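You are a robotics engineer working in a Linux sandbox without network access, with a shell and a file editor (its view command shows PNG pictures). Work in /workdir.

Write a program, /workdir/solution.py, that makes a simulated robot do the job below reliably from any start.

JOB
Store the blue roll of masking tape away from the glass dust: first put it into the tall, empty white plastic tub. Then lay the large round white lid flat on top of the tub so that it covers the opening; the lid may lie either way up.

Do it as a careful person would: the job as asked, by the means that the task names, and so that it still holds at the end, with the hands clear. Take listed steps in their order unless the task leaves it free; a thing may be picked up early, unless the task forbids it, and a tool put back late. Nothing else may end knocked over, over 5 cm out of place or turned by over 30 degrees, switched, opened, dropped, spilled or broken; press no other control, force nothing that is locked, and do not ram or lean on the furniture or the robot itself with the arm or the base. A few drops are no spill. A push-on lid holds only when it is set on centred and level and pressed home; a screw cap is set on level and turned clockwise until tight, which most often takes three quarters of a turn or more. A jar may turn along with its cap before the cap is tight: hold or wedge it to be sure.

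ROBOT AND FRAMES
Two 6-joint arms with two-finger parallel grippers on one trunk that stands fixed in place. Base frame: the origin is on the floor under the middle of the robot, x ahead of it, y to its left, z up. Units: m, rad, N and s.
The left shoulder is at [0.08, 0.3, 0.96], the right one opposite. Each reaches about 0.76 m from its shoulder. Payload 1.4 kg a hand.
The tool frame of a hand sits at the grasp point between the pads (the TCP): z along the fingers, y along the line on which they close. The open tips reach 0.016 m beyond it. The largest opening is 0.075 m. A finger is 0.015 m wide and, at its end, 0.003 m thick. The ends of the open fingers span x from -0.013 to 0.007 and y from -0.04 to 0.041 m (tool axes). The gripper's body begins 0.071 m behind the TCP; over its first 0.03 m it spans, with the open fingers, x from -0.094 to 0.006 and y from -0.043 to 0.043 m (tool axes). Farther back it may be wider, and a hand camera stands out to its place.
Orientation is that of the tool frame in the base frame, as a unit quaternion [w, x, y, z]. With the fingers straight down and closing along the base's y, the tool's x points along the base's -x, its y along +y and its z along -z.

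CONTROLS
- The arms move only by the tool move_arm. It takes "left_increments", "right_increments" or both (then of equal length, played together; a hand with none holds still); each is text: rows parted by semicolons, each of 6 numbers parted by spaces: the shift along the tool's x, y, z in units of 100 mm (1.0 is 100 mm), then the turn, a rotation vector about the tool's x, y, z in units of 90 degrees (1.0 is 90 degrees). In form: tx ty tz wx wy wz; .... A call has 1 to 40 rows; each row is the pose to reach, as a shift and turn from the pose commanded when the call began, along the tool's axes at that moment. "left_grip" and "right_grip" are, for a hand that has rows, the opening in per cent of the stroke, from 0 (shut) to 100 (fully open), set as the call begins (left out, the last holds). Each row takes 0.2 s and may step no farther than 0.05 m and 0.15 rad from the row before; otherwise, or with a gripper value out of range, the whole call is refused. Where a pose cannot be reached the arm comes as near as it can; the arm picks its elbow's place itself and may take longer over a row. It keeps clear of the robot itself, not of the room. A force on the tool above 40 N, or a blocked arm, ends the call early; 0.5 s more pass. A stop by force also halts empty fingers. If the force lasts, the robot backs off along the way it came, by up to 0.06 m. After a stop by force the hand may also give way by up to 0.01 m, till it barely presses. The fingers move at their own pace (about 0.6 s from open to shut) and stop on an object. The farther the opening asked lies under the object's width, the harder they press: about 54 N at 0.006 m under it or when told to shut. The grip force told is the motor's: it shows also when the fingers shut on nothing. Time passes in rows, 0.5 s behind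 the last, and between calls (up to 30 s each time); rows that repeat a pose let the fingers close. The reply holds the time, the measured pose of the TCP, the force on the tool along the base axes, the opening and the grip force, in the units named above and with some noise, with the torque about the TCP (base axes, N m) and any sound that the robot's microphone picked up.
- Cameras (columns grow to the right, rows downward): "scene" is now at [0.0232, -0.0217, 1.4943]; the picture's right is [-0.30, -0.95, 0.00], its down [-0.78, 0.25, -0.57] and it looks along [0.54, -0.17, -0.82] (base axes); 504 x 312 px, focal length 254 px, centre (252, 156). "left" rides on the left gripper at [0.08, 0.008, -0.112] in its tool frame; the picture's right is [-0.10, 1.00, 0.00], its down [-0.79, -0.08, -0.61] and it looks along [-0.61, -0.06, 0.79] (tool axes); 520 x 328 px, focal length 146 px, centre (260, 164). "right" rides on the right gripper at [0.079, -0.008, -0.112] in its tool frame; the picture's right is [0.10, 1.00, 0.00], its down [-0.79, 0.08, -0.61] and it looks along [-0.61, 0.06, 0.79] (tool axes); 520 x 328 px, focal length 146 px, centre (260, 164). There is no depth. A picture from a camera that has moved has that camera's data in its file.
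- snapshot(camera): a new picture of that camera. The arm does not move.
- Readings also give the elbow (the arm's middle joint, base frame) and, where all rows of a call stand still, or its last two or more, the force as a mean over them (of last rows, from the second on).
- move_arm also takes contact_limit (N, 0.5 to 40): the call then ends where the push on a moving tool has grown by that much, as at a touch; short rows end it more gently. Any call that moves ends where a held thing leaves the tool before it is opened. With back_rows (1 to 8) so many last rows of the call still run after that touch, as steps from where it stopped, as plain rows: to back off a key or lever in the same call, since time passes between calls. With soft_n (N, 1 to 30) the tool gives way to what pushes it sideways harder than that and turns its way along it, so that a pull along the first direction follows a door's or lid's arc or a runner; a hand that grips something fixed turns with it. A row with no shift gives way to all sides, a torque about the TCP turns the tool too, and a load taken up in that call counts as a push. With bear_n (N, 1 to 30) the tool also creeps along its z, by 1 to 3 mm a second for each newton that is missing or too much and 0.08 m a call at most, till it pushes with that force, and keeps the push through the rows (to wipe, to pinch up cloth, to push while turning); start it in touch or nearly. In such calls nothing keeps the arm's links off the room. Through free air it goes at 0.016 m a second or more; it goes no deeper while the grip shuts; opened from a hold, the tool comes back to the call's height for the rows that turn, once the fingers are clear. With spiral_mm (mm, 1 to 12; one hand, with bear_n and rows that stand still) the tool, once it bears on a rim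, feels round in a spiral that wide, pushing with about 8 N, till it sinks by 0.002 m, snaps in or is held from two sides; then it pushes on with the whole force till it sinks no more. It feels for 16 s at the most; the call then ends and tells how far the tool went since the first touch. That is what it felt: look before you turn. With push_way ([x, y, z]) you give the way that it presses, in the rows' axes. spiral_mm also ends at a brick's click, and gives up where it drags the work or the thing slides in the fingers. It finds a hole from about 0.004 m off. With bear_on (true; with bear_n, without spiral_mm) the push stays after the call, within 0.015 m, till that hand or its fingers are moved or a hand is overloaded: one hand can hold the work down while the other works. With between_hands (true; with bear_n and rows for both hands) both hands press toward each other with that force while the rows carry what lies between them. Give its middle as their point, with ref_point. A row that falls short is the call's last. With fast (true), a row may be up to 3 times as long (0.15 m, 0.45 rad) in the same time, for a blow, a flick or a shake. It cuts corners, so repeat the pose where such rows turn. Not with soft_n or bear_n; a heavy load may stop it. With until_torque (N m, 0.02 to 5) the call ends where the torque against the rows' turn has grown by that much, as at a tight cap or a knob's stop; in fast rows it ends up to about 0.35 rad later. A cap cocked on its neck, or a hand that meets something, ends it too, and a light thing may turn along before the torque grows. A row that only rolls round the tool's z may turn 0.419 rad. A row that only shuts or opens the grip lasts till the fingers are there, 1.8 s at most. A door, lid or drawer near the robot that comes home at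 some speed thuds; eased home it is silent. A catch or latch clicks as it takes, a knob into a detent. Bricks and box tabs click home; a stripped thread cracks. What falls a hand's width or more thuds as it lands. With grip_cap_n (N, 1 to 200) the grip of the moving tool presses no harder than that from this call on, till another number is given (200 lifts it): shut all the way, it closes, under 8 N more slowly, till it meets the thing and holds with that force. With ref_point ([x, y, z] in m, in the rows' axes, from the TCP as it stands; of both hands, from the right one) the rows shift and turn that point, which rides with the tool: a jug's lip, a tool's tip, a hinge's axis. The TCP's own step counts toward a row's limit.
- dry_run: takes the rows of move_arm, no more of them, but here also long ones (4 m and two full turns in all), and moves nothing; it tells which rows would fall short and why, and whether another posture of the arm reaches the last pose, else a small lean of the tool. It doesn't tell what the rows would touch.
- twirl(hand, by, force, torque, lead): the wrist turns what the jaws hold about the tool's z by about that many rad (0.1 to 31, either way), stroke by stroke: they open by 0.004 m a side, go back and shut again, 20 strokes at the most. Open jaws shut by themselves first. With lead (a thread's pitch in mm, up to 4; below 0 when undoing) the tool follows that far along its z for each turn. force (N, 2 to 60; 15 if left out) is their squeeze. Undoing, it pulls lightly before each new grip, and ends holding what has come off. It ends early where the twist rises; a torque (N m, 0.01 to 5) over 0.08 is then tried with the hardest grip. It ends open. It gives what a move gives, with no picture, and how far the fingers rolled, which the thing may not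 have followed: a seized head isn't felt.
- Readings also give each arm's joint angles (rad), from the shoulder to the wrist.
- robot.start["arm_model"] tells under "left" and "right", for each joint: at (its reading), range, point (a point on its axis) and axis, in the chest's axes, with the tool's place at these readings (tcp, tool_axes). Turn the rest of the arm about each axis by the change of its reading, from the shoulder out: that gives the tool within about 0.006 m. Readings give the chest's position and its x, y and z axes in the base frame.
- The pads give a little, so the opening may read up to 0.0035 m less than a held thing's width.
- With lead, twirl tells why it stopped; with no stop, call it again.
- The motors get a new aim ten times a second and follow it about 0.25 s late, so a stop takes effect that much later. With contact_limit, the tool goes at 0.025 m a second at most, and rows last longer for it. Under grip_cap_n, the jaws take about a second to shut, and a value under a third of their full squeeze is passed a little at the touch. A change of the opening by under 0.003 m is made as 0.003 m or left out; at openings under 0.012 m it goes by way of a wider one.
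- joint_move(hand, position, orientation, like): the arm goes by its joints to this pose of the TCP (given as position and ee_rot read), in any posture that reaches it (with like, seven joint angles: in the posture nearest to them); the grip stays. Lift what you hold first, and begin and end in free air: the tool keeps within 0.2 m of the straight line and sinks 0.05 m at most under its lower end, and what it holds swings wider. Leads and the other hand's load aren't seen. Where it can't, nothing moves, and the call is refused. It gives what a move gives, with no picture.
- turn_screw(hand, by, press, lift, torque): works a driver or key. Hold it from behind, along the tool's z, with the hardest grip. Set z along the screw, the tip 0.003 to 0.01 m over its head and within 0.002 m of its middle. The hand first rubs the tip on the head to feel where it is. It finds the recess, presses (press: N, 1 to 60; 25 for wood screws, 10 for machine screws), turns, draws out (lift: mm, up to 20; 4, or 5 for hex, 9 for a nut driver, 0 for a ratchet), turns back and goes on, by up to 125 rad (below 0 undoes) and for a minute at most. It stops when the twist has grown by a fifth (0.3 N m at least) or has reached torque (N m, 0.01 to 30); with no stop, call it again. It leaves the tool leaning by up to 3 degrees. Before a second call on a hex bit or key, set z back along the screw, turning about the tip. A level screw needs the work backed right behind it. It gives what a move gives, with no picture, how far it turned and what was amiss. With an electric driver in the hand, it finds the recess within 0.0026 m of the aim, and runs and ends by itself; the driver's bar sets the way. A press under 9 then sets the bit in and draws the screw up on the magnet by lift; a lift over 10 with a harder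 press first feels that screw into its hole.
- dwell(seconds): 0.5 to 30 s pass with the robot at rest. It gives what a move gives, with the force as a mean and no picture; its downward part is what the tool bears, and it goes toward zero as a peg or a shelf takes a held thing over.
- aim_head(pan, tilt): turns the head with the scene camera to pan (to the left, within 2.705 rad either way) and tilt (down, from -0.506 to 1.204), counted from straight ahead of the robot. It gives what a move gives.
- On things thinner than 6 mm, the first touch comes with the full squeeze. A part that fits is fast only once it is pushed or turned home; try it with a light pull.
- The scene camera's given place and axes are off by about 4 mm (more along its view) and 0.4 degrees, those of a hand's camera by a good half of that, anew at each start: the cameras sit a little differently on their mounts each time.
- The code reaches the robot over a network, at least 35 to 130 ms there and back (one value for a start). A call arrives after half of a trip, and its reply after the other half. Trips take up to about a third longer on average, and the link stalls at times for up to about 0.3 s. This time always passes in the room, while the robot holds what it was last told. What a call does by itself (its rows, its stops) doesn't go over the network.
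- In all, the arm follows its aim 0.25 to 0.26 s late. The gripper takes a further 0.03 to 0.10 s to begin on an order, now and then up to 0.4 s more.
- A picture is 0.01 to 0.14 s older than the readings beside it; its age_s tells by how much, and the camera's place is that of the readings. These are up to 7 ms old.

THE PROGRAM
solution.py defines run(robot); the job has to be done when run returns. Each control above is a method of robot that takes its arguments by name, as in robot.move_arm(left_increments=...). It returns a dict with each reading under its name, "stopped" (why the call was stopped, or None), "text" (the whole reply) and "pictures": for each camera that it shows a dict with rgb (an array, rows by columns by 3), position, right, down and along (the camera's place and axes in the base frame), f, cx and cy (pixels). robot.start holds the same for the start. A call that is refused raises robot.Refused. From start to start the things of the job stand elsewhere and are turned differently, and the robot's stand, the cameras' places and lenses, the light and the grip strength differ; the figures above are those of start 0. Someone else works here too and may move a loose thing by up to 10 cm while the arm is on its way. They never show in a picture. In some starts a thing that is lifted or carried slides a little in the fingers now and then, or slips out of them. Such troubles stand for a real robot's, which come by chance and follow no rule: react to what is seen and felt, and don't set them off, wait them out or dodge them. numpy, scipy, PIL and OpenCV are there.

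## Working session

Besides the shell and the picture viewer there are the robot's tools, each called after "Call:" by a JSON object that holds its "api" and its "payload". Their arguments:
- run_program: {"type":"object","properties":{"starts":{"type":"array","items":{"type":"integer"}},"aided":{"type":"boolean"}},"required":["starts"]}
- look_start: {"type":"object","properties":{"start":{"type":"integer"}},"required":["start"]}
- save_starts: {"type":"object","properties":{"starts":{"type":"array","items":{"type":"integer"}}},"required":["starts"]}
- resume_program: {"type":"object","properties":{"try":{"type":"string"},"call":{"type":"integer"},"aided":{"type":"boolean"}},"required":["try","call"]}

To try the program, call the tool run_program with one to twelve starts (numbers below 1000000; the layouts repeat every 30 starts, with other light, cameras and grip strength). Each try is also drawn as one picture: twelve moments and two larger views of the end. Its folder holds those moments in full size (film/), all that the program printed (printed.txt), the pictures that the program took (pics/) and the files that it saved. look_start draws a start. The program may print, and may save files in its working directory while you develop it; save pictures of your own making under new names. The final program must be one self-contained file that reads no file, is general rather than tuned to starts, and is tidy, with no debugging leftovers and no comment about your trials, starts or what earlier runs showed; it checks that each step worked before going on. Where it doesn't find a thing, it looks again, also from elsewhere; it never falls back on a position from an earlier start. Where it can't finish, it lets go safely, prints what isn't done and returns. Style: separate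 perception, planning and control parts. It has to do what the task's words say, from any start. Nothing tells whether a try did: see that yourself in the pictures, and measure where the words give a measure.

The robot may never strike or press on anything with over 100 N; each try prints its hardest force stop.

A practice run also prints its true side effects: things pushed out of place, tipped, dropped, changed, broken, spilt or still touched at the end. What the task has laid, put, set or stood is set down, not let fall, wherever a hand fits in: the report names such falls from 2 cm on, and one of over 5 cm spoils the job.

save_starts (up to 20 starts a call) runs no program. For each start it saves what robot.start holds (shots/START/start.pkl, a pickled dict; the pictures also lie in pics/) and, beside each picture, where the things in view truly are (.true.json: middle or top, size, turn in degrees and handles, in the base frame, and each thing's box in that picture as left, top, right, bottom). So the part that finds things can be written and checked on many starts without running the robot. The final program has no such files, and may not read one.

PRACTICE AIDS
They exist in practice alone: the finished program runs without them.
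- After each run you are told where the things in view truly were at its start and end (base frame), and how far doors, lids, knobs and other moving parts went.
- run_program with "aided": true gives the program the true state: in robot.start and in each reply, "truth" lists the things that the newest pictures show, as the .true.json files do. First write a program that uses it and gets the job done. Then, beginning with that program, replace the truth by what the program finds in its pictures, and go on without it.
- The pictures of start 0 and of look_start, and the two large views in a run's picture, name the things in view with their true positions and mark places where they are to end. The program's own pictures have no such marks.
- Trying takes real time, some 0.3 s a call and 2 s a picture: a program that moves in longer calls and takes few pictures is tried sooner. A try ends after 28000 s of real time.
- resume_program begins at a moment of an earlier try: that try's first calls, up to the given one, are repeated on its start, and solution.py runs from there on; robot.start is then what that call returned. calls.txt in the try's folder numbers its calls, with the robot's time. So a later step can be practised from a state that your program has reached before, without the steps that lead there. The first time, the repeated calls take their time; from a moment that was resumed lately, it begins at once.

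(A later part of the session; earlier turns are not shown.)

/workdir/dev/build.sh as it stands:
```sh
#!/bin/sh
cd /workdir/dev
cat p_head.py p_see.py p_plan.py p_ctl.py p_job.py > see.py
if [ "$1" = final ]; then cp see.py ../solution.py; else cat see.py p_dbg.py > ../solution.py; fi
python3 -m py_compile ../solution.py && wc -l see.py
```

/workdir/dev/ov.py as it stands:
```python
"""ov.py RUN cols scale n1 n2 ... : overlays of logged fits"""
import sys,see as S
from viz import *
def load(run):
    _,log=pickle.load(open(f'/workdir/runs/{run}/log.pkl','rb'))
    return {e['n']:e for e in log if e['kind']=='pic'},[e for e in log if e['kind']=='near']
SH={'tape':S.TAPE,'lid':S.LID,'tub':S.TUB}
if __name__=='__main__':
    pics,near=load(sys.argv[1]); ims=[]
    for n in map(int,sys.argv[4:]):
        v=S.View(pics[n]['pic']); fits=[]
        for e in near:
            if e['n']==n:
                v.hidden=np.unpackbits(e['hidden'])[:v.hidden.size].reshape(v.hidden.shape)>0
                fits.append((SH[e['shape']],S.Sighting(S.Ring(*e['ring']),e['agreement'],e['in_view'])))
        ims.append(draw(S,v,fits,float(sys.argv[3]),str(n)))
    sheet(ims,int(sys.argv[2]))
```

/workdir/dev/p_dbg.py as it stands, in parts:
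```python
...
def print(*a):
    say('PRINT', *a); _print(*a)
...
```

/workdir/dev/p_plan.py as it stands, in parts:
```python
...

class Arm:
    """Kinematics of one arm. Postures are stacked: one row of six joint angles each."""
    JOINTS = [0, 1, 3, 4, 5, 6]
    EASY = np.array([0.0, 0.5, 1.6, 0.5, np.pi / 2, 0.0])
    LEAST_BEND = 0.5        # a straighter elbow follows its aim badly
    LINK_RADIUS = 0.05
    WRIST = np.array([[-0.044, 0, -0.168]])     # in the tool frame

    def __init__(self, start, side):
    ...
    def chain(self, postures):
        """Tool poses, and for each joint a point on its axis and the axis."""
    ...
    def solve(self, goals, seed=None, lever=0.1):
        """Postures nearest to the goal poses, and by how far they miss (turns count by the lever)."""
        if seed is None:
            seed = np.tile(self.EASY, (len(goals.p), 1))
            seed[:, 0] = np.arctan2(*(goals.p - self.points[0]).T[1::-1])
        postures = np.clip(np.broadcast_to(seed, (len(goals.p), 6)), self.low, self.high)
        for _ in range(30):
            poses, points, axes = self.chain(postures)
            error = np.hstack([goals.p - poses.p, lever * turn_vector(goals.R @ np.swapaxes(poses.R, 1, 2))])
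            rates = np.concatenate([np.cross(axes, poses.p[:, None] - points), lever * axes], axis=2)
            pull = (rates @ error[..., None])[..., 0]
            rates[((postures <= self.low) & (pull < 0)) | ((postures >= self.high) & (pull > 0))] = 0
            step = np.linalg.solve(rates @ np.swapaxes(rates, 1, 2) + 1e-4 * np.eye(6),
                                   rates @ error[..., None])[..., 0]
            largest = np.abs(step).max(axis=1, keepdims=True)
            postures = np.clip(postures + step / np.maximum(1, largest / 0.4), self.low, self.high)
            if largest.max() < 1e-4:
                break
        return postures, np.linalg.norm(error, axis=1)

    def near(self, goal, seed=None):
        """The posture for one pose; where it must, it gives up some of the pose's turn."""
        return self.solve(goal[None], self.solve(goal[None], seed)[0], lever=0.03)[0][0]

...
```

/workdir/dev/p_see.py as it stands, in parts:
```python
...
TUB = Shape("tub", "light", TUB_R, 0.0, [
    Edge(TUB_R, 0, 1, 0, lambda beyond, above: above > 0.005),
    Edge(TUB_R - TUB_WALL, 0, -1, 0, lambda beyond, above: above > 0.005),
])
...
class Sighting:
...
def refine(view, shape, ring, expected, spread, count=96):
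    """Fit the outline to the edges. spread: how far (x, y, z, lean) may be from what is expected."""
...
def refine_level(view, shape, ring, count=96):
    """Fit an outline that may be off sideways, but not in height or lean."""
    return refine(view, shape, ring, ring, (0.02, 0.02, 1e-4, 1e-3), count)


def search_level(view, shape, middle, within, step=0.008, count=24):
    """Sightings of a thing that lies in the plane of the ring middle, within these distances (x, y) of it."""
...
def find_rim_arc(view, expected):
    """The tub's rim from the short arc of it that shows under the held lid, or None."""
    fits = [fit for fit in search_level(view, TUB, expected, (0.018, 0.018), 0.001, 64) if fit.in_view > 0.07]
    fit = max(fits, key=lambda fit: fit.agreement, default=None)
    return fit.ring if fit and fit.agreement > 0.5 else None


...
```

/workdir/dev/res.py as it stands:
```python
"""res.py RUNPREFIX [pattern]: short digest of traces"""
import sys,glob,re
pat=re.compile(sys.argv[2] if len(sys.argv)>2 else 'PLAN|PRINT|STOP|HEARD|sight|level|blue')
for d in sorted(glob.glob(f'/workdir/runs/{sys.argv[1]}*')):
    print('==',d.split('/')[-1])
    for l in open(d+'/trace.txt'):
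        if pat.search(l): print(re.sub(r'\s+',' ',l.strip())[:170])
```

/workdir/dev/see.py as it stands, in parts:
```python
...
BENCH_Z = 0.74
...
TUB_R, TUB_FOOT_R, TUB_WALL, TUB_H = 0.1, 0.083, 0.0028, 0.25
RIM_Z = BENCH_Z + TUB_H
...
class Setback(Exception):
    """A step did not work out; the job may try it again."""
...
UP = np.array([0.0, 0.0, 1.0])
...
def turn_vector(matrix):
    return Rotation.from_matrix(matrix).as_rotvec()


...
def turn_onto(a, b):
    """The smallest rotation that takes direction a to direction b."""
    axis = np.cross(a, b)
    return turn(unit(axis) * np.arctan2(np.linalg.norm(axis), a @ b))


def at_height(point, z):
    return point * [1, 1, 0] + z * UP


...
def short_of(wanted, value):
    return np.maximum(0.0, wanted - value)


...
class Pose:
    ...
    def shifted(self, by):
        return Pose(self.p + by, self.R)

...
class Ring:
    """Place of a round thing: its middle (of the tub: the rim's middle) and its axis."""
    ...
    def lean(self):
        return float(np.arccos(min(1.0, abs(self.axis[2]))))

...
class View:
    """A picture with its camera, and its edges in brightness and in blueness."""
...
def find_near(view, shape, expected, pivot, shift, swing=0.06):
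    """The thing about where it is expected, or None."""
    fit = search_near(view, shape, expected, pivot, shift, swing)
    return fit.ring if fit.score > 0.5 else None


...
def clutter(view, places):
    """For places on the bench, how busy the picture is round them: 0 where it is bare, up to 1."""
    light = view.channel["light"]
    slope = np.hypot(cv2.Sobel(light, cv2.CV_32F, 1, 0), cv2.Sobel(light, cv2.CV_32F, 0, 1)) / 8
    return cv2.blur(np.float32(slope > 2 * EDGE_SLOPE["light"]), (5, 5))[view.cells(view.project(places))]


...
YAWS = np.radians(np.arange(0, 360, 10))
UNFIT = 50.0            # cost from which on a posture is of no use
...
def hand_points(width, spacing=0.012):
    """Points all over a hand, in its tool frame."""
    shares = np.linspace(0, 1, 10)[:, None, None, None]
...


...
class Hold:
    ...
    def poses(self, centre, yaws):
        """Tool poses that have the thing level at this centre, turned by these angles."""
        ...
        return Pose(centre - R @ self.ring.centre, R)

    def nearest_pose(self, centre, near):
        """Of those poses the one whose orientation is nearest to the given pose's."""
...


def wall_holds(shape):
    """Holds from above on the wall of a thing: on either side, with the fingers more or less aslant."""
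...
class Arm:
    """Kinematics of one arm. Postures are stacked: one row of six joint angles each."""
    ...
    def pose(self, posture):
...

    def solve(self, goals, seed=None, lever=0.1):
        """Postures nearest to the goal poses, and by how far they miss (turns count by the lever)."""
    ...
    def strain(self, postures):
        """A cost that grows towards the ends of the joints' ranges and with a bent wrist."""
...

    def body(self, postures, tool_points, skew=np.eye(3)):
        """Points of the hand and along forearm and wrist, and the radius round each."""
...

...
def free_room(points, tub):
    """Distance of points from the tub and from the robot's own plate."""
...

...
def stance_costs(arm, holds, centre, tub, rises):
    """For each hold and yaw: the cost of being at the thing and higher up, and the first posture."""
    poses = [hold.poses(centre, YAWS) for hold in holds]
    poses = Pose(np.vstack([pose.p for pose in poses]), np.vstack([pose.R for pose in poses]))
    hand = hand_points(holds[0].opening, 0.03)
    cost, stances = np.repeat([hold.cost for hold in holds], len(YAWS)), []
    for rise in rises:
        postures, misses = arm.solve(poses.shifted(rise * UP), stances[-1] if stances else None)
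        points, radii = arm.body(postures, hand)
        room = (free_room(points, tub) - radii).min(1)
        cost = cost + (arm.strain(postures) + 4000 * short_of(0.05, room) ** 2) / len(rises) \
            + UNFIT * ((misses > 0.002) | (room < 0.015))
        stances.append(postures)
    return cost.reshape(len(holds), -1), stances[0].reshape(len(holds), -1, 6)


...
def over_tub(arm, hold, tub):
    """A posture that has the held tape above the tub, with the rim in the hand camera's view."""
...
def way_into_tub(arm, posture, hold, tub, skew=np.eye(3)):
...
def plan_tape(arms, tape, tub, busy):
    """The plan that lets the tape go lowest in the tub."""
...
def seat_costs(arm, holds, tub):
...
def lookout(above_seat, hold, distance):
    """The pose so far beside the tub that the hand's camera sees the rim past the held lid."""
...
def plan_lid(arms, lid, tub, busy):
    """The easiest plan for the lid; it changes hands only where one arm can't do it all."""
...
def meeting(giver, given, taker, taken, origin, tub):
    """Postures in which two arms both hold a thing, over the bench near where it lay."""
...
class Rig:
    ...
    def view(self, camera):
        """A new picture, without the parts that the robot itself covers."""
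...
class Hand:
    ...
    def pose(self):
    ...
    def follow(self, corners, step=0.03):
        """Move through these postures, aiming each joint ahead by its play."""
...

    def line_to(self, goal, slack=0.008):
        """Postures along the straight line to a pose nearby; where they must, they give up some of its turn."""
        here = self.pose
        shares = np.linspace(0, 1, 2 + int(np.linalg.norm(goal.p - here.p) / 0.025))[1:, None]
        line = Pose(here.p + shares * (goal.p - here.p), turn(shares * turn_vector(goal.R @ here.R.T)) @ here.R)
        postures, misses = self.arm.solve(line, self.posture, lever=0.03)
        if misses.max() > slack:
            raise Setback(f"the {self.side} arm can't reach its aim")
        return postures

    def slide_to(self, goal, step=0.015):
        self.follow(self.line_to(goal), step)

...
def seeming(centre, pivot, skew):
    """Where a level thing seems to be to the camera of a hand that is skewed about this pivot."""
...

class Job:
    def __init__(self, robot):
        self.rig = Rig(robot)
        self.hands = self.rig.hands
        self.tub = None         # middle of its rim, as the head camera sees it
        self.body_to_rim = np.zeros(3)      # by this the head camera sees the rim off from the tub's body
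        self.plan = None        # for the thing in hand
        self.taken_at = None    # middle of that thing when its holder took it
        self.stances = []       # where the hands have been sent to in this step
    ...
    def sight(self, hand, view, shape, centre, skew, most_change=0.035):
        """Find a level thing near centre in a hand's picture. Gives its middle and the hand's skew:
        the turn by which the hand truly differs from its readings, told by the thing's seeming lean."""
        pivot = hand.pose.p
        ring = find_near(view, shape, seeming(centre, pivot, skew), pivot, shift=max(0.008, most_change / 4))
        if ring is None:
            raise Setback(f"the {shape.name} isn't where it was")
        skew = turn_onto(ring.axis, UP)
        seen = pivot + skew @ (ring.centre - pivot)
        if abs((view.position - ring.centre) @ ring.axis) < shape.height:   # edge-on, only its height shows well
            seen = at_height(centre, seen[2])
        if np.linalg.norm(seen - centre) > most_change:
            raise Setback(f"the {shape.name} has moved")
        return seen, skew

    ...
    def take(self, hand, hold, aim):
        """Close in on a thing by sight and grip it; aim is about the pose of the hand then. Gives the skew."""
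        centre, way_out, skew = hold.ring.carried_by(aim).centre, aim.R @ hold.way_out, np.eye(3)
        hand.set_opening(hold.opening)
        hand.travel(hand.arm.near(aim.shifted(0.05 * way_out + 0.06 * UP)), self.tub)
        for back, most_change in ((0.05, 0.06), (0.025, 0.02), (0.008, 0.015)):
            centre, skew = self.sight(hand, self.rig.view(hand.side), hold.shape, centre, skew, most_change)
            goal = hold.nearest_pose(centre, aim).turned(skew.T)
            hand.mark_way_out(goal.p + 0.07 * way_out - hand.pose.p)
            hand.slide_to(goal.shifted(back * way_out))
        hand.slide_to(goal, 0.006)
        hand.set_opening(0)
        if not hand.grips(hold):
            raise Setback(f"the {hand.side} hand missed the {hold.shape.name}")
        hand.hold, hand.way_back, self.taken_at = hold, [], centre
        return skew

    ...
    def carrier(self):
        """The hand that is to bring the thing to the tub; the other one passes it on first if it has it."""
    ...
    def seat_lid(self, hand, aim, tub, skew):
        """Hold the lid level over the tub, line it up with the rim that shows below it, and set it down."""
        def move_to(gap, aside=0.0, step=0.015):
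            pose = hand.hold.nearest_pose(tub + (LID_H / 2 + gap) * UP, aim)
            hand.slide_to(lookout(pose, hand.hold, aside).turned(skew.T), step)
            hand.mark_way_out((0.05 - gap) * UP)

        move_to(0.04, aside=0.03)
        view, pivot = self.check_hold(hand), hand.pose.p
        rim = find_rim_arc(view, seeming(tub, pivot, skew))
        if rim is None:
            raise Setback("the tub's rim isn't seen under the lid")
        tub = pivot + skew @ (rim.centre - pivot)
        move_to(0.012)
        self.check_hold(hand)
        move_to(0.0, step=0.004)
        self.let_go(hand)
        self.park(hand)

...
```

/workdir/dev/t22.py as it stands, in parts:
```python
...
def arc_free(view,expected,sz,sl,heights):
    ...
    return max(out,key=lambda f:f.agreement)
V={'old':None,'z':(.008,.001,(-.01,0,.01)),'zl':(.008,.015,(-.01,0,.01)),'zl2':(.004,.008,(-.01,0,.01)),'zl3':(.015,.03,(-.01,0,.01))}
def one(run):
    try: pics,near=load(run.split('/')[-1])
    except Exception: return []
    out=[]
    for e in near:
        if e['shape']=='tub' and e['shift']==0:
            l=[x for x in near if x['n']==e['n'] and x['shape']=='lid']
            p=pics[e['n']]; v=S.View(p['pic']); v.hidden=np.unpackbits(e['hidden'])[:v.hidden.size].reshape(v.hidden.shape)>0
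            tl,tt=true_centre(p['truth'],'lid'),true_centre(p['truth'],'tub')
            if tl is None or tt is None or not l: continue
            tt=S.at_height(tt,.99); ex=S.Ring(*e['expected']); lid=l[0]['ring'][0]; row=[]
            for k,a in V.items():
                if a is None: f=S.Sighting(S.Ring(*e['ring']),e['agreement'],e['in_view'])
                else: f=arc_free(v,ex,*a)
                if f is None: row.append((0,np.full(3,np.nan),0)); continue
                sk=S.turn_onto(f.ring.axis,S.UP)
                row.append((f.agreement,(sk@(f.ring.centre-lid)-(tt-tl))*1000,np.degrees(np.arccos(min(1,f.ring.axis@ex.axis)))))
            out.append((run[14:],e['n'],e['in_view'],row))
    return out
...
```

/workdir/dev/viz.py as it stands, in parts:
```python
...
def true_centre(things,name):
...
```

```bash
cd /workdir/dev; python3 - <<'E'
s=open('p_see.py').read()
old=s[s.index("    fits = [fit for fit in search_level(view, TUB, expected, (0.018"):s.index("    return fit.ring if fit and fit.agreement > 0.5")]
new='''    planes = [Ring(expected.centre + rise * expected.axis, expected.axis) for rise in (-0.01, 0.0, 0.01)]
    fits = [refine(view, TUB, seed.ring, expected, (0.02, 0.02, 0.004, 0.008), 256)
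            for plane in planes for seed in search_level(view, TUB, plane, (0.02, 0.02), 0.0015, 64)]
    fit = max((fit for fit in fits if fit.in_view > 0.07), key=lambda fit: fit.agreement, default=None)
'''
s=s.replace(old,new)
open('p_see.py','w').write(s)
t=open('t22.py').read()
t=t.replace("V={'old':None,'z':(.008,.001,(-.01,0,.01)),'zl':(.008,.015,(-.01,0,.01)),'zl2':(.004,.008,(-.01,0,.01)),'zl3':(.015,.03,(-.01,0,.01))}","V={'old':None,'zl2':(.004,.008,(-.01,0,.01)),'new':1}")
t=t.replace("                else: f=arc_free(v,ex,*a)","                elif a==1:\n                    r=S.find_rim_arc(v,ex); f=r and S.Sighting(r,S.refine_level(v,S.TUB,r,256).agreement,0)\n                else: f=arc_free(v,ex,*a)")
open('t22.py','w').write(t)
E
./build.sh; python3 t22.py | tail -16
cat > t23.py <<'E'
import see as S,pickle,numpy as np
np.set_printoptions(precision=2,suppress=True,linewidth=200)
am,_=pickle.load(open('/workdir/runs/014_start81/log.pkl','rb'))
for bend in (.5,.35,.2):
    S.Arm.LEAST_BEND=bend
    arm=S.Arm(am,'left'); holds=S.wall_holds(S.LID)
    if bend==.5: print(arm.low,arm.high)
    for x in (.58,.6,.61,.62,.64,.66,.68):
        tub=np.array([x,.04,.99]); row=[]
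        for rises in ((.06,.03),(.04,.0),(0.,)):
            c,p=S.stance_costs(arm,holds,tub+.009*S.UP,tub,rises); i=np.unravel_index(c.argmin(),c.shape)
            row.append('%.1f h%d %s'%(c.min(),i[0],p[i]))
        print(bend,x,' | '.join(row))
E
python3 t23.py
```

```text
1272 see.py
013_start28 36 0.34 0.83 [-0.4 -0.4 -2.1] 0.0 | 0.87 [-0.7  0.4 -1.9] 0.7 | 0.88 [-0.7  0.4 -1.9] 0.7
013_start29 28 0.31 0.88 [-1.6  0.6  0.4] 0.0 | 0.92 [-2.7 -0.6  2.3] 0.2 | 0.92 [-2.7 -0.6  2.3] 0.2
013_start49 22 0.49 0.70 [-0.2 -0.7  1.3] 0.1 | 0.75 [ 0.1 -0.1  0. ] 0.9 | 0.78 [ 1.1  0.2 -1.7] 1.4
014_start35 19 0.38 0.72 [ 2.3 -1.1 -3.4] 0.1 | 0.92 [-0.3  0.3 -0.4] 0.5 | 0.93 [-0.2  0.4 -0.7] 0.6
014_start35 26 0.33 0.91 [ 1.  -0.1 -1.3] 0.0 | 0.92 [ 1.2 -0.2 -1.8] 0.3 | 0.92 [ 1.2 -0.2 -1.8] 0.3
014_start52 19 0.35 0.87 [ 2.7 -1.2 -0.8] 0.0 | 0.88 [ 3.1 -1.2 -1.9] 0.2 | 0.88 [ 3.1 -1.2 -1.9] 0.2
014_start52 26 0.40 0.88 [ 2.3 -0.7  0.2] 0.0 | 0.88 [ 2.4 -0.7 -0.1] 0.1 | 0.88 [ 2.4 -0.7 -0. ] 0.1
014_start57 19 0.38 0.66 [ 4.5 -5.3 -2.8] 0.0 | 0.92 [-2.6 -0.   5. ] 0.3 | 0.93 [-2.2 -0.2  4.1] 0.4
014_start57 26 0.35 0.94 [-0.7  0.6 -0.9] 0.0 | 0.95 [-0.6  0.5 -1. ] 0.3 | 0.95 [-0.6  0.5 -1. ] 0.3
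014_start58 19 0.40 0.83 [-1.5  0.5  1. ] 0.0 | 0.83 [-1.7  0.6  1.4] 0.2 | 0.85 [-0.7  0.4 -0.8] 0.8
014_start79 19 0.29 0.57 [-11.8   1.2  16.1] 0.0 | 0.75 [-0.5  0.5 -0.1] 2.2 | 0.76 [-1.1  0.   1.6] 1.8
014_start79 26 0.32 0.84 [-2.3  1.1  0.1] 0.0 | 0.89 [-2.   0.8 -0.2] 0.7 | 0.89 [-2.   0.8 -0.2] 0.7
014_start81 26 0.27 0.76 [ 2.4 -7.8 -8.7] 0.0 | 0.86 [ 1.5 -3.2 -6.2] 0.4 | 0.86 [ 1.5 -3.2 -6.2] 0.4
old flat mean 2.4 max 11.9 z mean -0.3 sd 3.6 max 16.1 xy mean [ 0.  -0.6] agr 0.80
zl2 flat mean 1.6 max 3.5 z mean -0.8 sd 2.3 max 6.2 xy mean [ 0.4 -0.1] agr 0.85
new flat mean 1.6 max 3.5 z mean -0.9 sd 2.2 max 6.2 xy mean [ 0.5 -0.1] agr 0.85
[-2.52 -1.48  0.5  -1.48  0.09 -2.  ] [2.96 2.   2.99 1.48 3.05 2.  ]
0.5 0.58 1.1 h14 [0.34 0.65 0.75 0.99 1.81 0.25] | 3.4 h15 [ 0.6   0.62  0.88  0.88  1.38 -0.2 ] | 5.8 h15 [ 0.64  0.64  1.    0.71  1.53 -0.04]
0.5 0.6 1.8 h14 [0.37 0.75 0.55 1.13 1.95 0.41] | 3.6 h15 [ 0.53  0.68  0.77  0.98  1.21 -0.38] | 5.8 h14 [0.29 0.73 0.87 0.77 1.65 0.08]
0.5 0.61 52.0 h15 [ 0.52  0.79  0.5   1.12  1.21 -0.39] | 3.8 h14 [0.37 0.75 0.65 1.04 1.94 0.4 ] | 5.8 h15 [ 0.56  0.71  0.89  0.78  1.35 -0.22]
0.5 0.62 55.9 h14 [0.36 0.89 0.5  1.2  1.94 0.39] | 4.3 h14 [0.36 0.83 0.5  1.1  1.94 0.39] | 5.9 h15 [ 0.55  0.76  0.8   0.82  1.35 -0.23]
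0.5 0.64 101.6 h7 [0.59 0.81 0.5  0.92 1.6  0.05] | 59.7 h14 [0.39 0.96 0.5  1.26 2.07 0.56] | 6.7 h15 [ 0.49  0.85  0.63  0.96  1.19 -0.41]
0.5 0.66 101.6 h7 [0.57 0.89 0.5  0.77 1.59 0.04] | 102.4 h6 [0.27 0.83 0.5  0.98 1.68 0.21] | 53.1 h6 [0.28 0.87 0.5  1.07 1.75 0.39]
0.5 0.68 101.6 h6 [0.24 0.84 0.5  0.83 1.6  0.05] | 102.3 h6 [0.26 0.85 0.5  0.91 1.67 0.2 ] | 53.0 h6 [0.28 0.89 0.5  1.   1.75 0.37]
0.35 0.58 1.0 h15 [ 0.6   0.67  0.71  1.    1.38 -0.2 ] | 3.3 h15 [ 0.64  0.71  0.72  0.92  1.53 -0.04] | 5.8 h15 [ 0.64  0.64  1.    0.71  1.53 -0.04]
0.35 0.6 1.3 h15 [ 0.53  0.76  0.54  1.13  1.21 -0.38] | 3.4 h14 [0.33 0.72 0.7  0.96 1.8  0.24] | 5.8 h15 [ 0.61  0.74  0.84  0.77  1.51 -0.06]
0.35 0.61 2.0 h15 [ 0.52  0.86  0.35  1.21  1.21 -0.39] | 3.5 h15 [ 0.52  0.75  0.65  1.03  1.21 -0.39] | 5.8 h15 [ 0.6   0.8   0.74  0.82  1.5  -0.07]
0.35 0.62 52.0 h14 [0.36 0.87 0.35 1.18 1.94 0.39] | 3.9 h14 [0.36 0.85 0.47 1.12 1.94 0.4 ] | 5.8 h14 [0.32 0.76 0.8  0.82 1.79 0.23]
0.35 0.64 101.6 h5 [0.59 0.89 0.35 1.02 1.59 0.06] | 54.4 h14 [0.35 0.92 0.35 1.12 1.93 0.37] | 6.1 h14 [0.35 0.86 0.62 0.95 1.93 0.38]
0.35 0.66 101.6 h7 [0.57 0.91 0.35 0.94 1.59 0.04] | 102.6 h7 [ 0.56  0.92  0.35  1.02  1.52 -0.11] | 53.9 h5 [ 0.57  0.98  0.35  1.04  1.53 -0.12]
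0.35 0.68 101.6 h7 [0.56 0.98 0.35 0.79 1.58 0.02] | 102.6 h7 [ 0.55  0.94  0.35  0.96  1.51 -0.12] | 53.6 h7 [ 0.53  0.98  0.35  1.04  1.43 -0.28]
0.2 0.58 1.0 h14 [0.3  0.75 0.57 1.04 1.66 0.09] | 3.3 h15 [ 0.64  0.71  0.72  0.92  1.53 -0.04] | 5.8 h15 [ 0.64  0.64  1.    0.71  1.53 -0.04]
0.2 0.6 1.1 h15 [ 0.53  0.76  0.54  1.13  1.21 -0.38] | 3.4 h15 [ 0.57  0.73  0.68  0.96  1.36 -0.21] | 5.8 h15 [ 0.61  0.74  0.84  0.77  1.51 -0.06]
0.2 0.61 1.9 h15 [ 0.52  0.91  0.24  1.27  1.21 -0.39] | 3.4 h14 [0.32 0.81 0.55 1.03 1.8  0.23] | 5.8 h15 [ 0.6   0.8   0.74  0.82  1.5  -0.07]
0.2 0.62 51.7 h15 [ 0.55  0.94  0.24  1.16  1.35 -0.22] | 3.6 h14 [0.36 0.85 0.47 1.12 1.94 0.4 ] | 5.8 h14 [0.28 0.87 0.61 0.88 1.64 0.07]
0.2 0.64 100.5 h8 [0.26 0.8  0.6  0.88 1.61 0.07] | 54.1 h15 [ 0.53  0.99  0.23  1.11  1.33 -0.24] | 5.9 h15 [ 0.53  0.92  0.52  0.95  1.33 -0.25]
0.2 0.66 100.5 h9 [ 0.54  0.79  0.6   0.9   1.41 -0.25] | 102.7 h9 [0.2  0.83 0.6  1.25 1.75 2.  ] | 52.8 h9 [0.18 0.89 0.6  1.26 1.69 2.  ]
0.2 0.68 100.5 h6 [0.3  0.78 0.6  0.98 1.83 0.54] | 102.5 h9 [0.18 0.83 0.6  1.26 1.68 2.  ] | 52.4 h9 [0.17 0.9  0.6  1.24 1.68 2.  ]
```

```bash
cd /workdir/dev; python3 res.py 014_start81 '.' | sed -n '/PRINT Setback: the tape left/,/PLAN lid/p' | cut -c1-150 | sed -n '18,50p'; python3 - <<'E'
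from ov import *
for run in ('014_start81','012_start21','011_start21','010_start21'):
    pics,near=load(run)
    print(run,[(n,tuple(np.round(true_centre(p['truth'],'tub')[:2]*1000).astype(int).tolist())) for n,p in pics.items() if true_centre(p['truth'],'tub') is not None][:18])
E
```

```text
47.2 move left to [219.3 518.1 771.7] err [ 0.1 -3. -2.2] [ 0.2 0.5 -0. 0.2 -0.2 -0. ] w 0.0451 F [-0.5, -0.2, 1.4]
48.3 move left to [219.3 518.1 763.7] err [-0.9 -2.4 -2.7] [0.2 0.6 0. 0. 0.1 0.3] w 0.0451 F [-0.1, -0.9, 2.3]
49.5 grip left 0 w 0.0181 F [1.2, -0.3, 2.4]
51.8 move left to [218.7 517.4 861.4] err [-0.2 -0.7 -0.2] [ 0.2 0.4 -0.5 0.7 0.3 -0. ] w 0.0181 F [1.3, 0.2, -2.8]
51.8 pic 9 near tape score 0.73 agr 0.82 view 0.61 d [0.8 0.3 1.1] dlean 1.0
51.8 hold tape [ 2.2 -46.8 8.5] [-35.9 0.3 -93.3] truth [219. 478. 853.]
59.4 move left to [ 603.5 89.7 1043.8] err [-4.5 0.3 -6.8] [ 0.2 -1.5 3.7 -1.1 0.2 -0.3] w 0.0178 F [-11.2, 4.1, -6.7]
59.4 pic 10 near tape score 0.75 agr 0.85 view 0.61 d [-0.8 -0.2 1.9] dlean 2.4
59.4 hold tape [ 1.3 -47.3 6.7] [-36. 4.6 -93.2] truth [ 580. 42. 1036.]
59.4 pic 10 near tub score 0.71 agr 0.78 view 0.68 d [-2.5 9.8 -4.4] dlean 2.6
59.4 sight tub [594.1 52.4 985.5] skew [-0.4 -2.5 0. ] err [ 1.1 6.4 -4.5]
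61.0 move left to [ 598.9 89.9 1037. ] err [-0.1 -0.6 0.4] [ 0.1 0. -0.1 0. 0. 0. ] w 0.0178 F [-4.9, 2.3, -3.5]
61.0 pic 11 near tape score 0.75 agr 0.85 view 0.61 d [-0.1 -0.3 -0.3] dlean 0.1
61.0 hold tape [ 1.5 -47.6 7. ] [-36.1 4.4 -93.1] truth [ 580. 42. 1036.]
61.0 pic 11 near tub score 0.71 agr 0.78 view 0.68 d [-0.1 -0.8 0.2] dlean 0.0
61.0 sight tub [594. 51.5 985.7] skew [-0.4 -2.5 0. ] err [ 1. 5.5 -4.3]
64.1 move left to [598.8 98.8 991.4] err [ 3. 1.9 -3.3] [-0.2 1.6 -2.3 1.1 0.1 -0.6] w 0.0178 F [-2.8, 1.8, -2.8]
64.1 pic 12 near tape score 0.66 agr 0.74 view 0.61 d [ 0.1 0.5 -0.1] dlean 0.0
64.1 hold tape [ 1.7 -47.1 7. ] [-36.1 4.4 -93.1] truth [584. 55. 983.]
64.1 pic 12 near tub score 0.72 agr 0.84 view 0.56 d [-1.1 -1.2 1.7] dlean 0.4
64.1 sight tub [592.8 50.3 987.2] skew [-0.2 -2.2 0. ] err [-0.2 4.3 -2.8]
69.7 move left to [637.2 53.4 927.7] err [ 2.6 -1.5 -8.3] [-0. 4.3 -6.9 3.4 -0.1 -0.3] w 0.0178 F [-0.3, -0.3, -0.8]
70.8 grip left 43 w 0.0319 F [0.8, -1.0, 0.1]
77.0 move left to [ 598.9 89.9 1037. ] err [ 0.1 -0.3 0. ] [ 0. -0.7 1.4 -1. -0.2 -0.3] w 0.0319 F [-0.3, 0.9, -1.4]
77.0 pic 13 near tub score 0.80 agr 0.80 view 1.00 d [ 3.9 -2.4 -0.1] dlean 0.3
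77.0 sight tub [597.7 50. 985.6] skew [-0.3 -2.3 0. ] err [-0.3 5. -4.4]
77.0 blue 0.000
77.0 PRINT Setback: the tape isn't seen in the tub.
84.4 move left to [ 150.7 533. 1070. ] err [-0.6 3. 4.8] [-0.8 0.7 -1.6 0.6 -0.8 -0.3] w 0.0319 F [1.6, 2.0, 2.9]
85.4 move right to [ 150.7 -533. 1070. ] err [-0.8 0.9 1. ] [-0.1 -0.3 -0. 0.2 0. -0.1] w 0.0302 F [-0.7, -0.7, -0.2]
85.4 pic 14 level tub 0.99 [599. 42.5 990. ] err [ 1. -2.5 0. ]
85.4 body [2.1 0. 0. ]
85.4 pic 14 level tape 0.7525 None
014_start81 [(1, (593, 46)), (2, (593, 46)), (3, (593, 46)), (4, (593, 46)), (5, (593, 46)), (6, (593, 46)), (7, (593, 46)), (8, (593, 46)), (9, (593, 46)), (10, (593, 46)), (11, (593, 46)), (12, (593, 46)), (13, (598, 45)), (14, (598, 45)), (15, (598, 45)), (16, (598, 45)), (17, (598, 45)), (18, (598, 45))]
012_start21 [(1, (593, 46)), (2, (593, 46)), (3, (593, 46)), (4, (593, 46)), (5, (593, 46)), (6, (593, 46)), (7, (593, 46)), (8, (597, 43)), (9, (597, 43)), (10, (597, 43)), (11, (597, 43)), (12, (597, 43)), (13, (597, 43)), (14, (597, 43)), (15, (597, 43)), (16, (597, 43)), (17, (597, 43)), (18, (597, 43))]
011_start21 [(1, (593, 46)), (2, (593, 46)), (3, (593, 46)), (4, (593, 46)), (5, (593, 46)), (6, (593, 46)), (7, (593, 46)), (8, (598, 44)), (9, (598, 44)), (10, (598, 44)), (11, (598, 44)), (12, (598, 44)), (13, (598, 44)), (14, (598, 44)), (15, (598, 44)), (16, (598, 44)), (17, (598, 44)), (18, (598, 44))]
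010_start21 [(1, (593, 46)), (2, (593, 46)), (3, (593, 46)), (4, (593, 46)), (5, (593, 46)), (6, (593, 46)), (7, (593, 46)), (8, (593, 46)), (9, (593, 46)), (10, (593, 46)), (11, (593, 46)), (12, (593, 46)), (13, (593, 46)), (14, (593, 46)), (15, (593, 46)), (16, (593, 46)), (17, (593, 46)), (18, (593, 46))]
```

```bash
cd /workdir/dev; python3 - <<'E'
s=open('p_plan.py').read()
old=s[s.index("        cost = cost + (arm.strain(postures)"):s.index("        stances.append(postures)")]
new='''        cost = cost + (arm.strain(postures) + 4000 * short_of(0.05, room) ** 2 + (misses / 0.004) ** 2) / len(rises) \\
            + UNFIT * ((misses > 0.002 + 0.3 * rise) | (room < 0.015))
'''
s=s.replace(old,new)
open('p_plan.py','w').write(s)
s=open('p_job.py').read()
old=s[s.index("        pivot = hand.pose.p\n        ring = find_near(view, shape, seeming"):s.index("        if abs((view.position - ring.centre)")]
new='''        pivot = hand.pose.p
        ring = find_near(view, shape, seeming(centre, pivot, skew), pivot, shift=max(0.008, most_change / 4))
        if ring is None:
            raise Setback(f"the {shape.name} isn't where it was")
        seen, skew = levelled(ring, pivot)
'''
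s=s.replace(old,new)
s=s.replace('''class Job:''','''def levelled(ring, pivot):
    """The reverse: the middle of a level thing that seems to be at ring, and the skew that its lean tells."""
    skew = turn_onto(ring.axis, UP)
    return pivot + skew @ (ring.centre - pivot), skew


class Job:''')
s=s.replace('''        """Find a level thing near centre in a hand's picture. Gives its middle and the hand's skew:
        the turn by which the hand truly differs from its readings, told by the thing's seeming lean."""''','''        """Find a level thing near centre in a hand's picture. Gives its middle and the hand's skew:
        the turn by which the hand truly differs from its readings."""''')
s=s.replace("        tub = pivot + skew @ (rim.centre - pivot)\n","        tub, skew = levelled(rim, pivot)\n")
s=s.replace("            hand.slide_to(goal.shifted(back * way_out))\n","            hand.slide_to(goal.shifted(back * way_out), slack=0.008 + back / 4)\n")
open('p_job.py','w').write(s)
s=open('p_ctl.py').read()
s=s.replace("    def line_to(self, goal, slack=0.008):","    def line_to(self, goal, slack):")
s=s.replace('''    def slide_to(self, goal, step=0.015):
        self.follow(self.line_to(goal), step)''','''    def slide_to(self, goal, step=0.015, slack=0.008):
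        self.follow(self.line_to(goal, slack), step)''')
open('p_ctl.py','w').write(s)
E
./build.sh; cat > t23.py <<'E'
import see as S,pickle,numpy as np
np.set_printoptions(precision=2,suppress=True,linewidth=200)
am,_=pickle.load(open('/workdir/runs/014_start81/log.pkl','rb'))
arm=S.Arm(am,'left'); holds=S.wall_holds(S.LID)
for x in (.58,.6,.61,.62,.63,.64,.66,.68):
    tub=np.array([x,.04,.99]); c,p=S.seat_costs(arm,holds,tub); i=np.unravel_index(c.argmin(),c.shape); h=holds[i[0]]
    aim=arm.pose(p[i]); out=[]
    for gap,aside in ((.04,.03),(.012,0),(0,0)):
        g=S.lookout(h.nearest_pose(tub+(.009+gap)*S.UP,aim),h,aside); q,m=arm.solve(g[None],p[i],lever=.03); P=arm.pose(q[0])
        out.append('%.1f mm %.1f deg'%(m[0]*1000,np.degrees(np.linalg.norm(S.turn_vector(P.R@g.R.T)))))
    print(x,'%.1f h%d %s'%(c.min(),i[0],p[i]),out)
E
python3 t23.py
```

```text
1277 see.py
0.58 1.1 h14 [0.34 0.65 0.75 0.99 1.81 0.25] ['0.0 mm 0.0 deg', '0.0 mm 0.0 deg', '0.0 mm 0.0 deg']
0.6 1.8 h14 [0.37 0.75 0.55 1.13 1.95 0.41] ['0.0 mm 0.0 deg', '0.0 mm 0.0 deg', '0.0 mm 0.0 deg']
0.61 4.7 h14 [0.32 0.87 0.5  1.14 1.8  0.23] ['0.1 mm 0.2 deg', '0.0 mm 0.0 deg', '0.0 mm 0.0 deg']
0.62 57.5 h14 [0.36 0.89 0.5  1.2  1.94 0.39] ['1.1 mm 0.7 deg', '0.0 mm 0.0 deg', '0.0 mm 0.0 deg']
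0.63 65.7 h15 [ 0.5   0.95  0.5   1.24  1.19 -0.4 ] ['2.0 mm 1.4 deg', '0.0 mm 0.0 deg', '0.0 mm 0.0 deg']
0.64 135.4 h14 [0.39 1.01 0.5  1.34 2.07 0.55] ['3.6 mm 2.7 deg', '0.2 mm 0.3 deg', '0.0 mm 0.0 deg']
0.66 159.0 h14 [0.38 1.01 0.5  1.28 2.06 0.52] ['5.6 mm 3.9 deg', '2.0 mm 1.4 deg', '1.2 mm 0.9 deg']
0.68 174.6 h14 [0.36 1.02 0.5  1.22 2.04 0.49] ['7.9 mm 4.9 deg', '4.0 mm 2.7 deg', '3.2 mm 2.2 deg']
```

```bash
cd /workdir/dev; cat > t24.py <<'E'
import see as S,pickle,numpy as np
np.set_printoptions(precision=2,suppress=True,linewidth=200)
am,_=pickle.load(open('/workdir/runs/014_start81/log.pkl','rb'))
arm=S.Arm(am,'left'); holds=S.wall_holds(S.LID)
for x in (.61,.62,.63,.64,.65):
    tub=np.array([x,.04,.99]); c,p=S.seat_costs(arm,holds,tub); i=np.unravel_index(c.argmin(),c.shape); h=holds[i[0]]
    pose=h.poses(tub+.009*S.UP,S.YAWS[[i[1]]]); q=None; out=[]
    for rise in (.06,.03,0):
        q,m=arm.solve(pose.shifted(rise*S.UP),q); pts,r=arm.body(q,S.hand_points(h.opening,.03)); room=(S.free_room(pts,tub)-r)[0]
        out.append('miss %.1f room %.1f (%d/%d) strain %.1f'%(m[0]*1000,room.min()*1000,room.argmin(),len(room),arm.strain(q)[0]))
    print(x,'%.1f'%c.min(),out)
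E
python3 t24.py; grep -n "UNFIT \* ((misses" -B3 -A3 p_plan.py
```

```text
0.61 4.7 ['miss 5.2 room 20.3 (48/85) strain 1.7', 'miss 0.0 room 45.1 (48/85) strain 0.6', 'miss 0.0 room 15.1 (48/85) strain 0.1']
0.62 57.5 ['miss 7.2 room 8.1 (48/85) strain 1.9', 'miss 0.0 room 45.1 (48/85) strain 1.0', 'miss 0.0 room 15.1 (48/85) strain 0.2']
0.63 65.7 ['miss 15.0 room -0.2 (41/85) strain 2.0', 'miss 1.1 room 30.0 (62/85) strain 1.8', 'miss 0.0 room 15.1 (62/85) strain 0.3']
0.64 135.4 ['miss 25.5 room 0.8 (30/85) strain 2.6', 'miss 5.9 room -4.1 (48/85) strain 2.1', 'miss 0.0 room 15.1 (48/85) strain 1.1']
0.65 141.7 ['miss 27.3 room 2.9 (30/85) strain 2.4', 'miss 13.2 room -1.3 (46/85) strain 2.1', 'miss 1.2 room -1.7 (48/85) strain 1.9']
196-        points, radii = arm.body(postures, hand)
197-        room = (free_room(points, tub) - radii).min(1)
198-        cost = cost + (arm.strain(postures) + 4000 * short_of(0.05, room) ** 2 + (misses / 0.004) ** 2) / len(rises) \
199:            + UNFIT * ((misses > 0.002 + 0.3 * rise) | (room < 0.015))
200-        stances.append(postures)
201-    return cost.reshape(len(holds), -1), stances[0].reshape(len(holds), -1, 6)
202-
```

```bash
cd /workdir/dev; python3 - <<'E'
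s=open('p_plan.py').read()
old=s[s.index("        for _ in range(30):\n            poses, points, axes = self.chain(postures)"):s.index("    def near(self")]
new='''        for rounds_left in range(30, -1, -1):
            poses, points, axes = self.chain(postures)
            error = np.hstack([goals.p - poses.p, lever * turn_vector(goals.R @ np.swapaxes(poses.R, 1, 2))])
            rates = np.concatenate([np.cross(axes, poses.p[:, None] - points), lever * axes], axis=2)
            step = damped_step(rates, error)
            at_end = ((postures <= self.low) & (step < 0)) | ((postures >= self.high) & (step > 0))
            step = damped_step(rates * ~at_end[..., None], error)
            largest = np.abs(step).max(axis=1, keepdims=True)
            if largest.max() < 1e-4 or not rounds_left:
                return postures, np.linalg.norm(error, axis=1)
            postures = np.clip(postures + step / np.maximum(1, largest / 0.4), self.low, self.high)

'''
s=s.replace(old,new)
s=s.replace('''class Arm:''','''def damped_step(rates, error):
    """The joint steps that best take away each error, given how fast each joint changes it."""
    return np.linalg.solve(rates @ np.swapaxes(rates, 1, 2) + 1e-4 * np.eye(6), rates @ error[..., None])[..., 0]


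class Arm:''')
open('p_plan.py','w').write(s)
E
./build.sh; python3 t24.py; python3 t23.py; ls t*.py; head -50 t16.py 2>/dev/null | head -5; grep -l plan_tape t*.py
```

```text
1280 see.py
0.61 2.2 ['miss 2.1 room 75.0 (48/85) strain 1.8', 'miss 0.0 room 45.1 (48/85) strain 0.4', 'miss 0.0 room 15.1 (48/85) strain 0.2']
0.62 3.0 ['miss 4.8 room 75.0 (48/85) strain 1.7', 'miss 0.0 room 45.1 (48/85) strain 1.0', 'miss 0.0 room 15.1 (48/85) strain 0.2']
0.63 4.5 ['miss 7.5 room 74.9 (55/85) strain 1.8', 'miss 1.0 room 45.1 (55/85) strain 1.8', 'miss 0.0 room 15.1 (62/85) strain 0.3']
0.64 6.4 ['miss 10.2 room 74.8 (55/85) strain 1.8', 'miss 3.9 room 45.1 (55/85) strain 1.8', 'miss 0.0 room 15.1 (62/85) strain 0.9']
0.65 9.3 ['miss 12.9 room 74.8 (55/85) strain 1.8', 'miss 6.7 room 45.0 (55/85) strain 1.8', 'miss 0.9 room 15.1 (55/85) strain 1.8']
0.58 1.1 h14 [0.34 0.65 0.75 0.99 1.81 0.25] ['0.0 mm 0.0 deg', '0.0 mm 0.0 deg', '0.0 mm 0.0 deg']
0.6 1.8 h14 [0.37 0.75 0.55 1.13 1.95 0.41] ['0.0 mm 0.0 deg', '0.0 mm 0.0 deg', '0.0 mm 0.0 deg']
0.61 2.2 h14 [0.37 0.79 0.5  1.13 1.94 0.4 ] ['0.2 mm 0.4 deg', '0.0 mm 0.0 deg', '0.0 mm 0.0 deg']
0.62 3.0 h14 [0.36 0.8  0.5  1.09 1.94 0.38] ['1.1 mm 2.1 deg', '0.0 mm 0.0 deg', '0.0 mm 0.0 deg']
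0.63 4.5 h15 [ 0.5   0.81  0.5   1.05  1.2  -0.39] ['2.0 mm 3.8 deg', '0.0 mm 0.0 deg', '0.0 mm 0.0 deg']
0.64 6.4 h15 [ 0.49  0.82  0.5   1.02  1.19 -0.39] ['2.9 mm 5.5 deg', '0.1 mm 0.2 deg', '0.0 mm 0.0 deg']
0.66 13.3 h15 [ 0.47  0.84  0.5   0.95  1.18 -0.38] ['4.7 mm 9.0 deg', '2.0 mm 3.8 deg', '1.3 mm 2.4 deg']
0.68 124.4 h15 [ 0.45  0.86  0.5   0.88  1.18 -0.38] ['6.6 mm 12.6 deg', '3.9 mm 7.5 deg', '3.2 mm 6.1 deg']
t1.py
t10.py
t11.py
t12.py
t13.py
t14.py
t15.py
t16.py
t17.py
t18.py
t19.py
t2.py
t20.py
t21.py
t22.py
t23.py
t24.py
t3.py
t4.py
t5.py
t6.py
t7.py
t8.py
t9.py
exec(open('t15.py').read().split('ims=[]')[0])
rows=[]
for run in sorted(glob.glob('/workdir/runs/0*')):
    try: pics,near=load(run.split('/')[-1])
    except Exception as e: continue
t10.py
t11.py
```

```bash
cd /workdir/dev; cat t11.py; ls ../shots | wc -l
```

```text
import time,see as S
from viz import *
from see import *
np.set_printoptions(precision=2,suppress=True,linewidth=200)
i=0
s=pickle.load(open(f'../shots/{i}/start.pkl','rb')); T=sum([json.load(open(f'../shots/{i}/pics/000_{c}.true.json'))['things'] for c in ('scene','left','right')],[])
tape,lid,tub=[true_centre(T,n) for n in ('tape','lid','tub')]
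A={h:S.Arm(s,h) for h in ('left','right')}; v=S.View(s['pictures']['scene']); busy=lambda p:S.clutter(v,p)
P=S.plan_tape(A,tape,tub,busy)
for z in (.93,1.08):
  c=at_height(tape,z)
  (give,),(gp,)=stance_costs(A['left'],[P.pick.hold],c,tub,(0,.05)); (take,),(tp,)=stance_costs(A['right'],[P.hold],c,tub,(0,.07))
  print(give,take,sep='\n')
  g,t=gp[give.argmin()],tp[take.argmin()]; print(g,t)
  (a,),ra=A['left'].body(g[None],hand_points(.045)); (b,),rb=A['right'].body(t[None],hand_points(.06)); d,n=cKDTree(a).query(b); print((d-ra[n]-rb).min())
c=at_height(tape,.93)
for hold in face_holds():
  (give,),(gp,)=stance_costs(A['left'],[P.pick.hold],c,tub,(0,.05)); (take,),(tp,)=stance_costs(A['right'],[hold],c,tub,(0,.07))
  for i in (0,35,34,33,32):
    for k in np.argsort(take)[:1]:
      ha,hb=hand_points(.045),hand_points(.06)
      (a,),ra=A['left'].body(gp[i][None],ha); (b,),rb=A['right'].body(tp[k][None],hb); d,n=cKDTree(a).query(b); d=d-ra[n]-rb; j=d.argmin()
      print(i,k,'%.3f'%d.min(),ha[n[j]]*100,hb[j]*100)
30
```

```bash
cd /workdir/dev; cat > t25.py <<'E'
"""offline plans for all layouts"""
import time,see as S,sys
from viz import *
from see import *
from multiprocessing import Pool
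np.set_printoptions(precision=2,suppress=True,linewidth=200)
def one(i):
    s=pickle.load(open(f'../shots/{i}/start.pkl','rb')); T=sum([json.load(open(f'../shots/{i}/pics/000_{c}.true.json'))['things'] for c in ('scene','left','right')],[])
    tape,lid,tub=[true_centre(T,n) for n in ('tape','lid','tub')]; tub=at_height(tub,RIM_Z)
    A={h:S.Arm(s,h) for h in ('left','right')}; v=S.View(s['pictures']['scene']); busy=lambda p:S.clutter(v,p)
    t=time.process_time(); P=S.plan_tape(A,tape,tub,busy); t1=time.process_time()-t
    arm=A[P.carrier]; low=way_into_tub(arm,over_tub(arm,P.hold,tub),P.hold,tub)[1][-1]
    m=''
    if P.carrier!=P.pick.side:
        g,k=meeting(A[P.pick.side],P.pick.hold,arm,P.hold,tape,tub); m=arm.pose(k).p
    L=S.plan_lid(A,lid,tub,busy)
    return '%2d tub %s tape %s>%s cost %.1f fall %.0f meet %s | lid %s>%s slant %.0f cost %.1f | %.1fs'%(i,tub[:2],P.pick.side[0],P.carrier[0],P.pick.cost,(low-BENCH_Z-TUB_WALL)*1000,m,L.pick.side[0],L.carrier[0],np.degrees(np.arcsin(-L.hold.ring.axis[0])),L.cost,t1)
if __name__=='__main__':
    for r in Pool(2).imap(one,range(30)): print(r)
E
time python3 t25.py
```

```text
 0 tub [ 0.5  -0.37] tape l>r cost 0.0 fall 49 meet [0.5  0.08 0.9 ] | lid r>r slant 30 cost 1.1 | 0.9s
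 1 tub [ 0.54 -0.32] tape l>r cost 0.0 fall 49 meet [0.52 0.08 0.9 ] | lid r>r slant 30 cost 1.5 | 0.7s
 2 tub [ 0.57 -0.23] tape l>r cost 0.6 fall 51 meet [0.53 0.26 0.9 ] | lid r>r slant 35 cost 1.4 | 0.7s
 3 tub [ 0.52 -0.38] tape l>r cost 0.0 fall 49 meet [0.44 0.17 0.9 ] | lid r>r slant 30 cost 0.5 | 1.0s
 4 tub [ 0.47 -0.34] tape r>l cost 0.9 fall -45 meet [0.42 0.04 1.08] | lid r>r slant 30 cost 0.4 | 0.9s
 5 tub [ 0.49 -0.29] tape l>r cost 0.0 fall 49 meet [0.44 0.17 0.9 ] | lid r>r slant 25 cost 1.1 | 0.9s
 6 tub [ 0.48 -0.28] tape l>r cost 0.2 fall 49 meet [0.48 0.22 0.9 ] | lid r>r slant 30 cost 1.4 | 0.7s
 7 tub [ 0.53 -0.33] tape l>r cost 0.0 fall 49 meet [0.43 0.11 0.98] | lid r>r slant 30 cost 0.7 | 0.8s
 8 tub [ 0.52 -0.38] tape l>r cost 0.0 fall 49 meet [0.42 0.17 0.98] | lid r>r slant 30 cost 0.4 | 0.9s
 9 tub [ 0.52 -0.36] tape l>r cost 0.0 fall 49 meet [0.44 0.2  0.9 ] | lid r>r slant 30 cost 0.4 | 1.0s
10 tub [ 0.51 -0.35] tape l>r cost 0.0 fall 49 meet [0.48 0.14 0.9 ] | lid r>r slant 30 cost 0.8 | 0.9s
11 tub [ 0.47 -0.42] tape l>r cost 0.0 fall 49 meet [0.45 0.08 0.98] | lid r>r slant 30 cost 0.5 | 1.0s
12 tub [ 0.53 -0.33] tape l>r cost 0.0 fall 49 meet [0.46 0.13 0.9 ] | lid r>r slant 35 cost 1.3 | 0.8s
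13 tub [ 0.52 -0.43] tape l>r cost 0.0 fall 49 meet [0.53 0.13 0.9 ] | lid r>r slant 30 cost 0.5 | 0.6s
14 tub [ 0.44 -0.31] tape l>r cost 0.0 fall 49 meet [0.55 0.17 0.9 ] | lid r>r slant 30 cost 1.2 | 0.7s
15 tub [ 0.56 -0.27] tape l>r cost 0.4 fall 49 meet [0.54 0.25 0.9 ] | lid r>r slant 35 cost 1.0 | 0.7s
16 tub [ 0.53 -0.45] tape l>r cost 0.1 fall 49 meet [0.49 0.14 0.9 ] | lid r>r slant 30 cost 0.6 | 0.9s
17 tub [ 0.53 -0.27] tape l>r cost 0.0 fall 49 meet [0.46 0.3  0.9 ] | lid r>r slant 30 cost 0.6 | 0.7s
18 tub [ 0.51 -0.38] tape l>r cost 0.0 fall 49 meet [0.41 0.13 0.98] | lid r>r slant 30 cost 0.7 | 0.9s
19 tub [ 0.62 -0.15] tape l>r cost 0.5 fall 83 meet [0.32 0.2  0.98] | lid r>r slant 45 cost 2.3 | 1.0s
20 tub [ 0.56 -0.36] tape l>r cost 0.0 fall 52 meet [0.53 0.15 0.9 ] | lid r>r slant 35 cost 1.3 | 0.6s
21 tub [0.59 0.05] tape l>l cost 0.1 fall 112 meet  | lid l>l slant 45 cost 2.6 | 0.7s
22 tub [ 0.44 -0.47] tape l>r cost 0.0 fall 49 meet [0.54 0.09 0.9 ] | lid r>r slant 30 cost 0.4 | 0.9s
23 tub [ 0.49 -0.29] tape l>r cost 0.0 fall 49 meet [0.45 0.2  0.9 ] | lid r>r slant 30 cost 1.0 | 0.9s
24 tub [ 0.54 -0.41] tape l>r cost 0.0 fall 49 meet [0.52 0.13 0.9 ] | lid r>r slant 30 cost 0.7 | 0.9s
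25 tub [ 0.54 -0.28] tape l>r cost 0.8 fall 49 meet [0.51 0.24 0.9 ] | lid r>r slant 30 cost 0.5 | 0.7s
26 tub [ 0.46 -0.44] tape l>r cost 0.0 fall 49 meet [0.5  0.12 0.9 ] | lid r>r slant 30 cost 0.5 | 0.9s
27 tub [ 0.48 -0.32] tape l>r cost 0.0 fall 49 meet [0.51 0.19 0.9 ] | lid r>r slant 30 cost 0.6 | 0.7s
28 tub [ 0.55 -0.41] tape l>r cost 0.0 fall 49 meet [0.47 0.05 0.9 ] | lid r>r slant 35 cost 1.0 | 1.0s
29 tub [ 0.51 -0.29] tape l>r cost 0.6 fall 49 meet [0.53 0.2  0.9 ] | lid r>r slant 30 cost 0.4 | 0.7s
real	0m43.898s
user	1m26.789s
sys	0m0.120s
```

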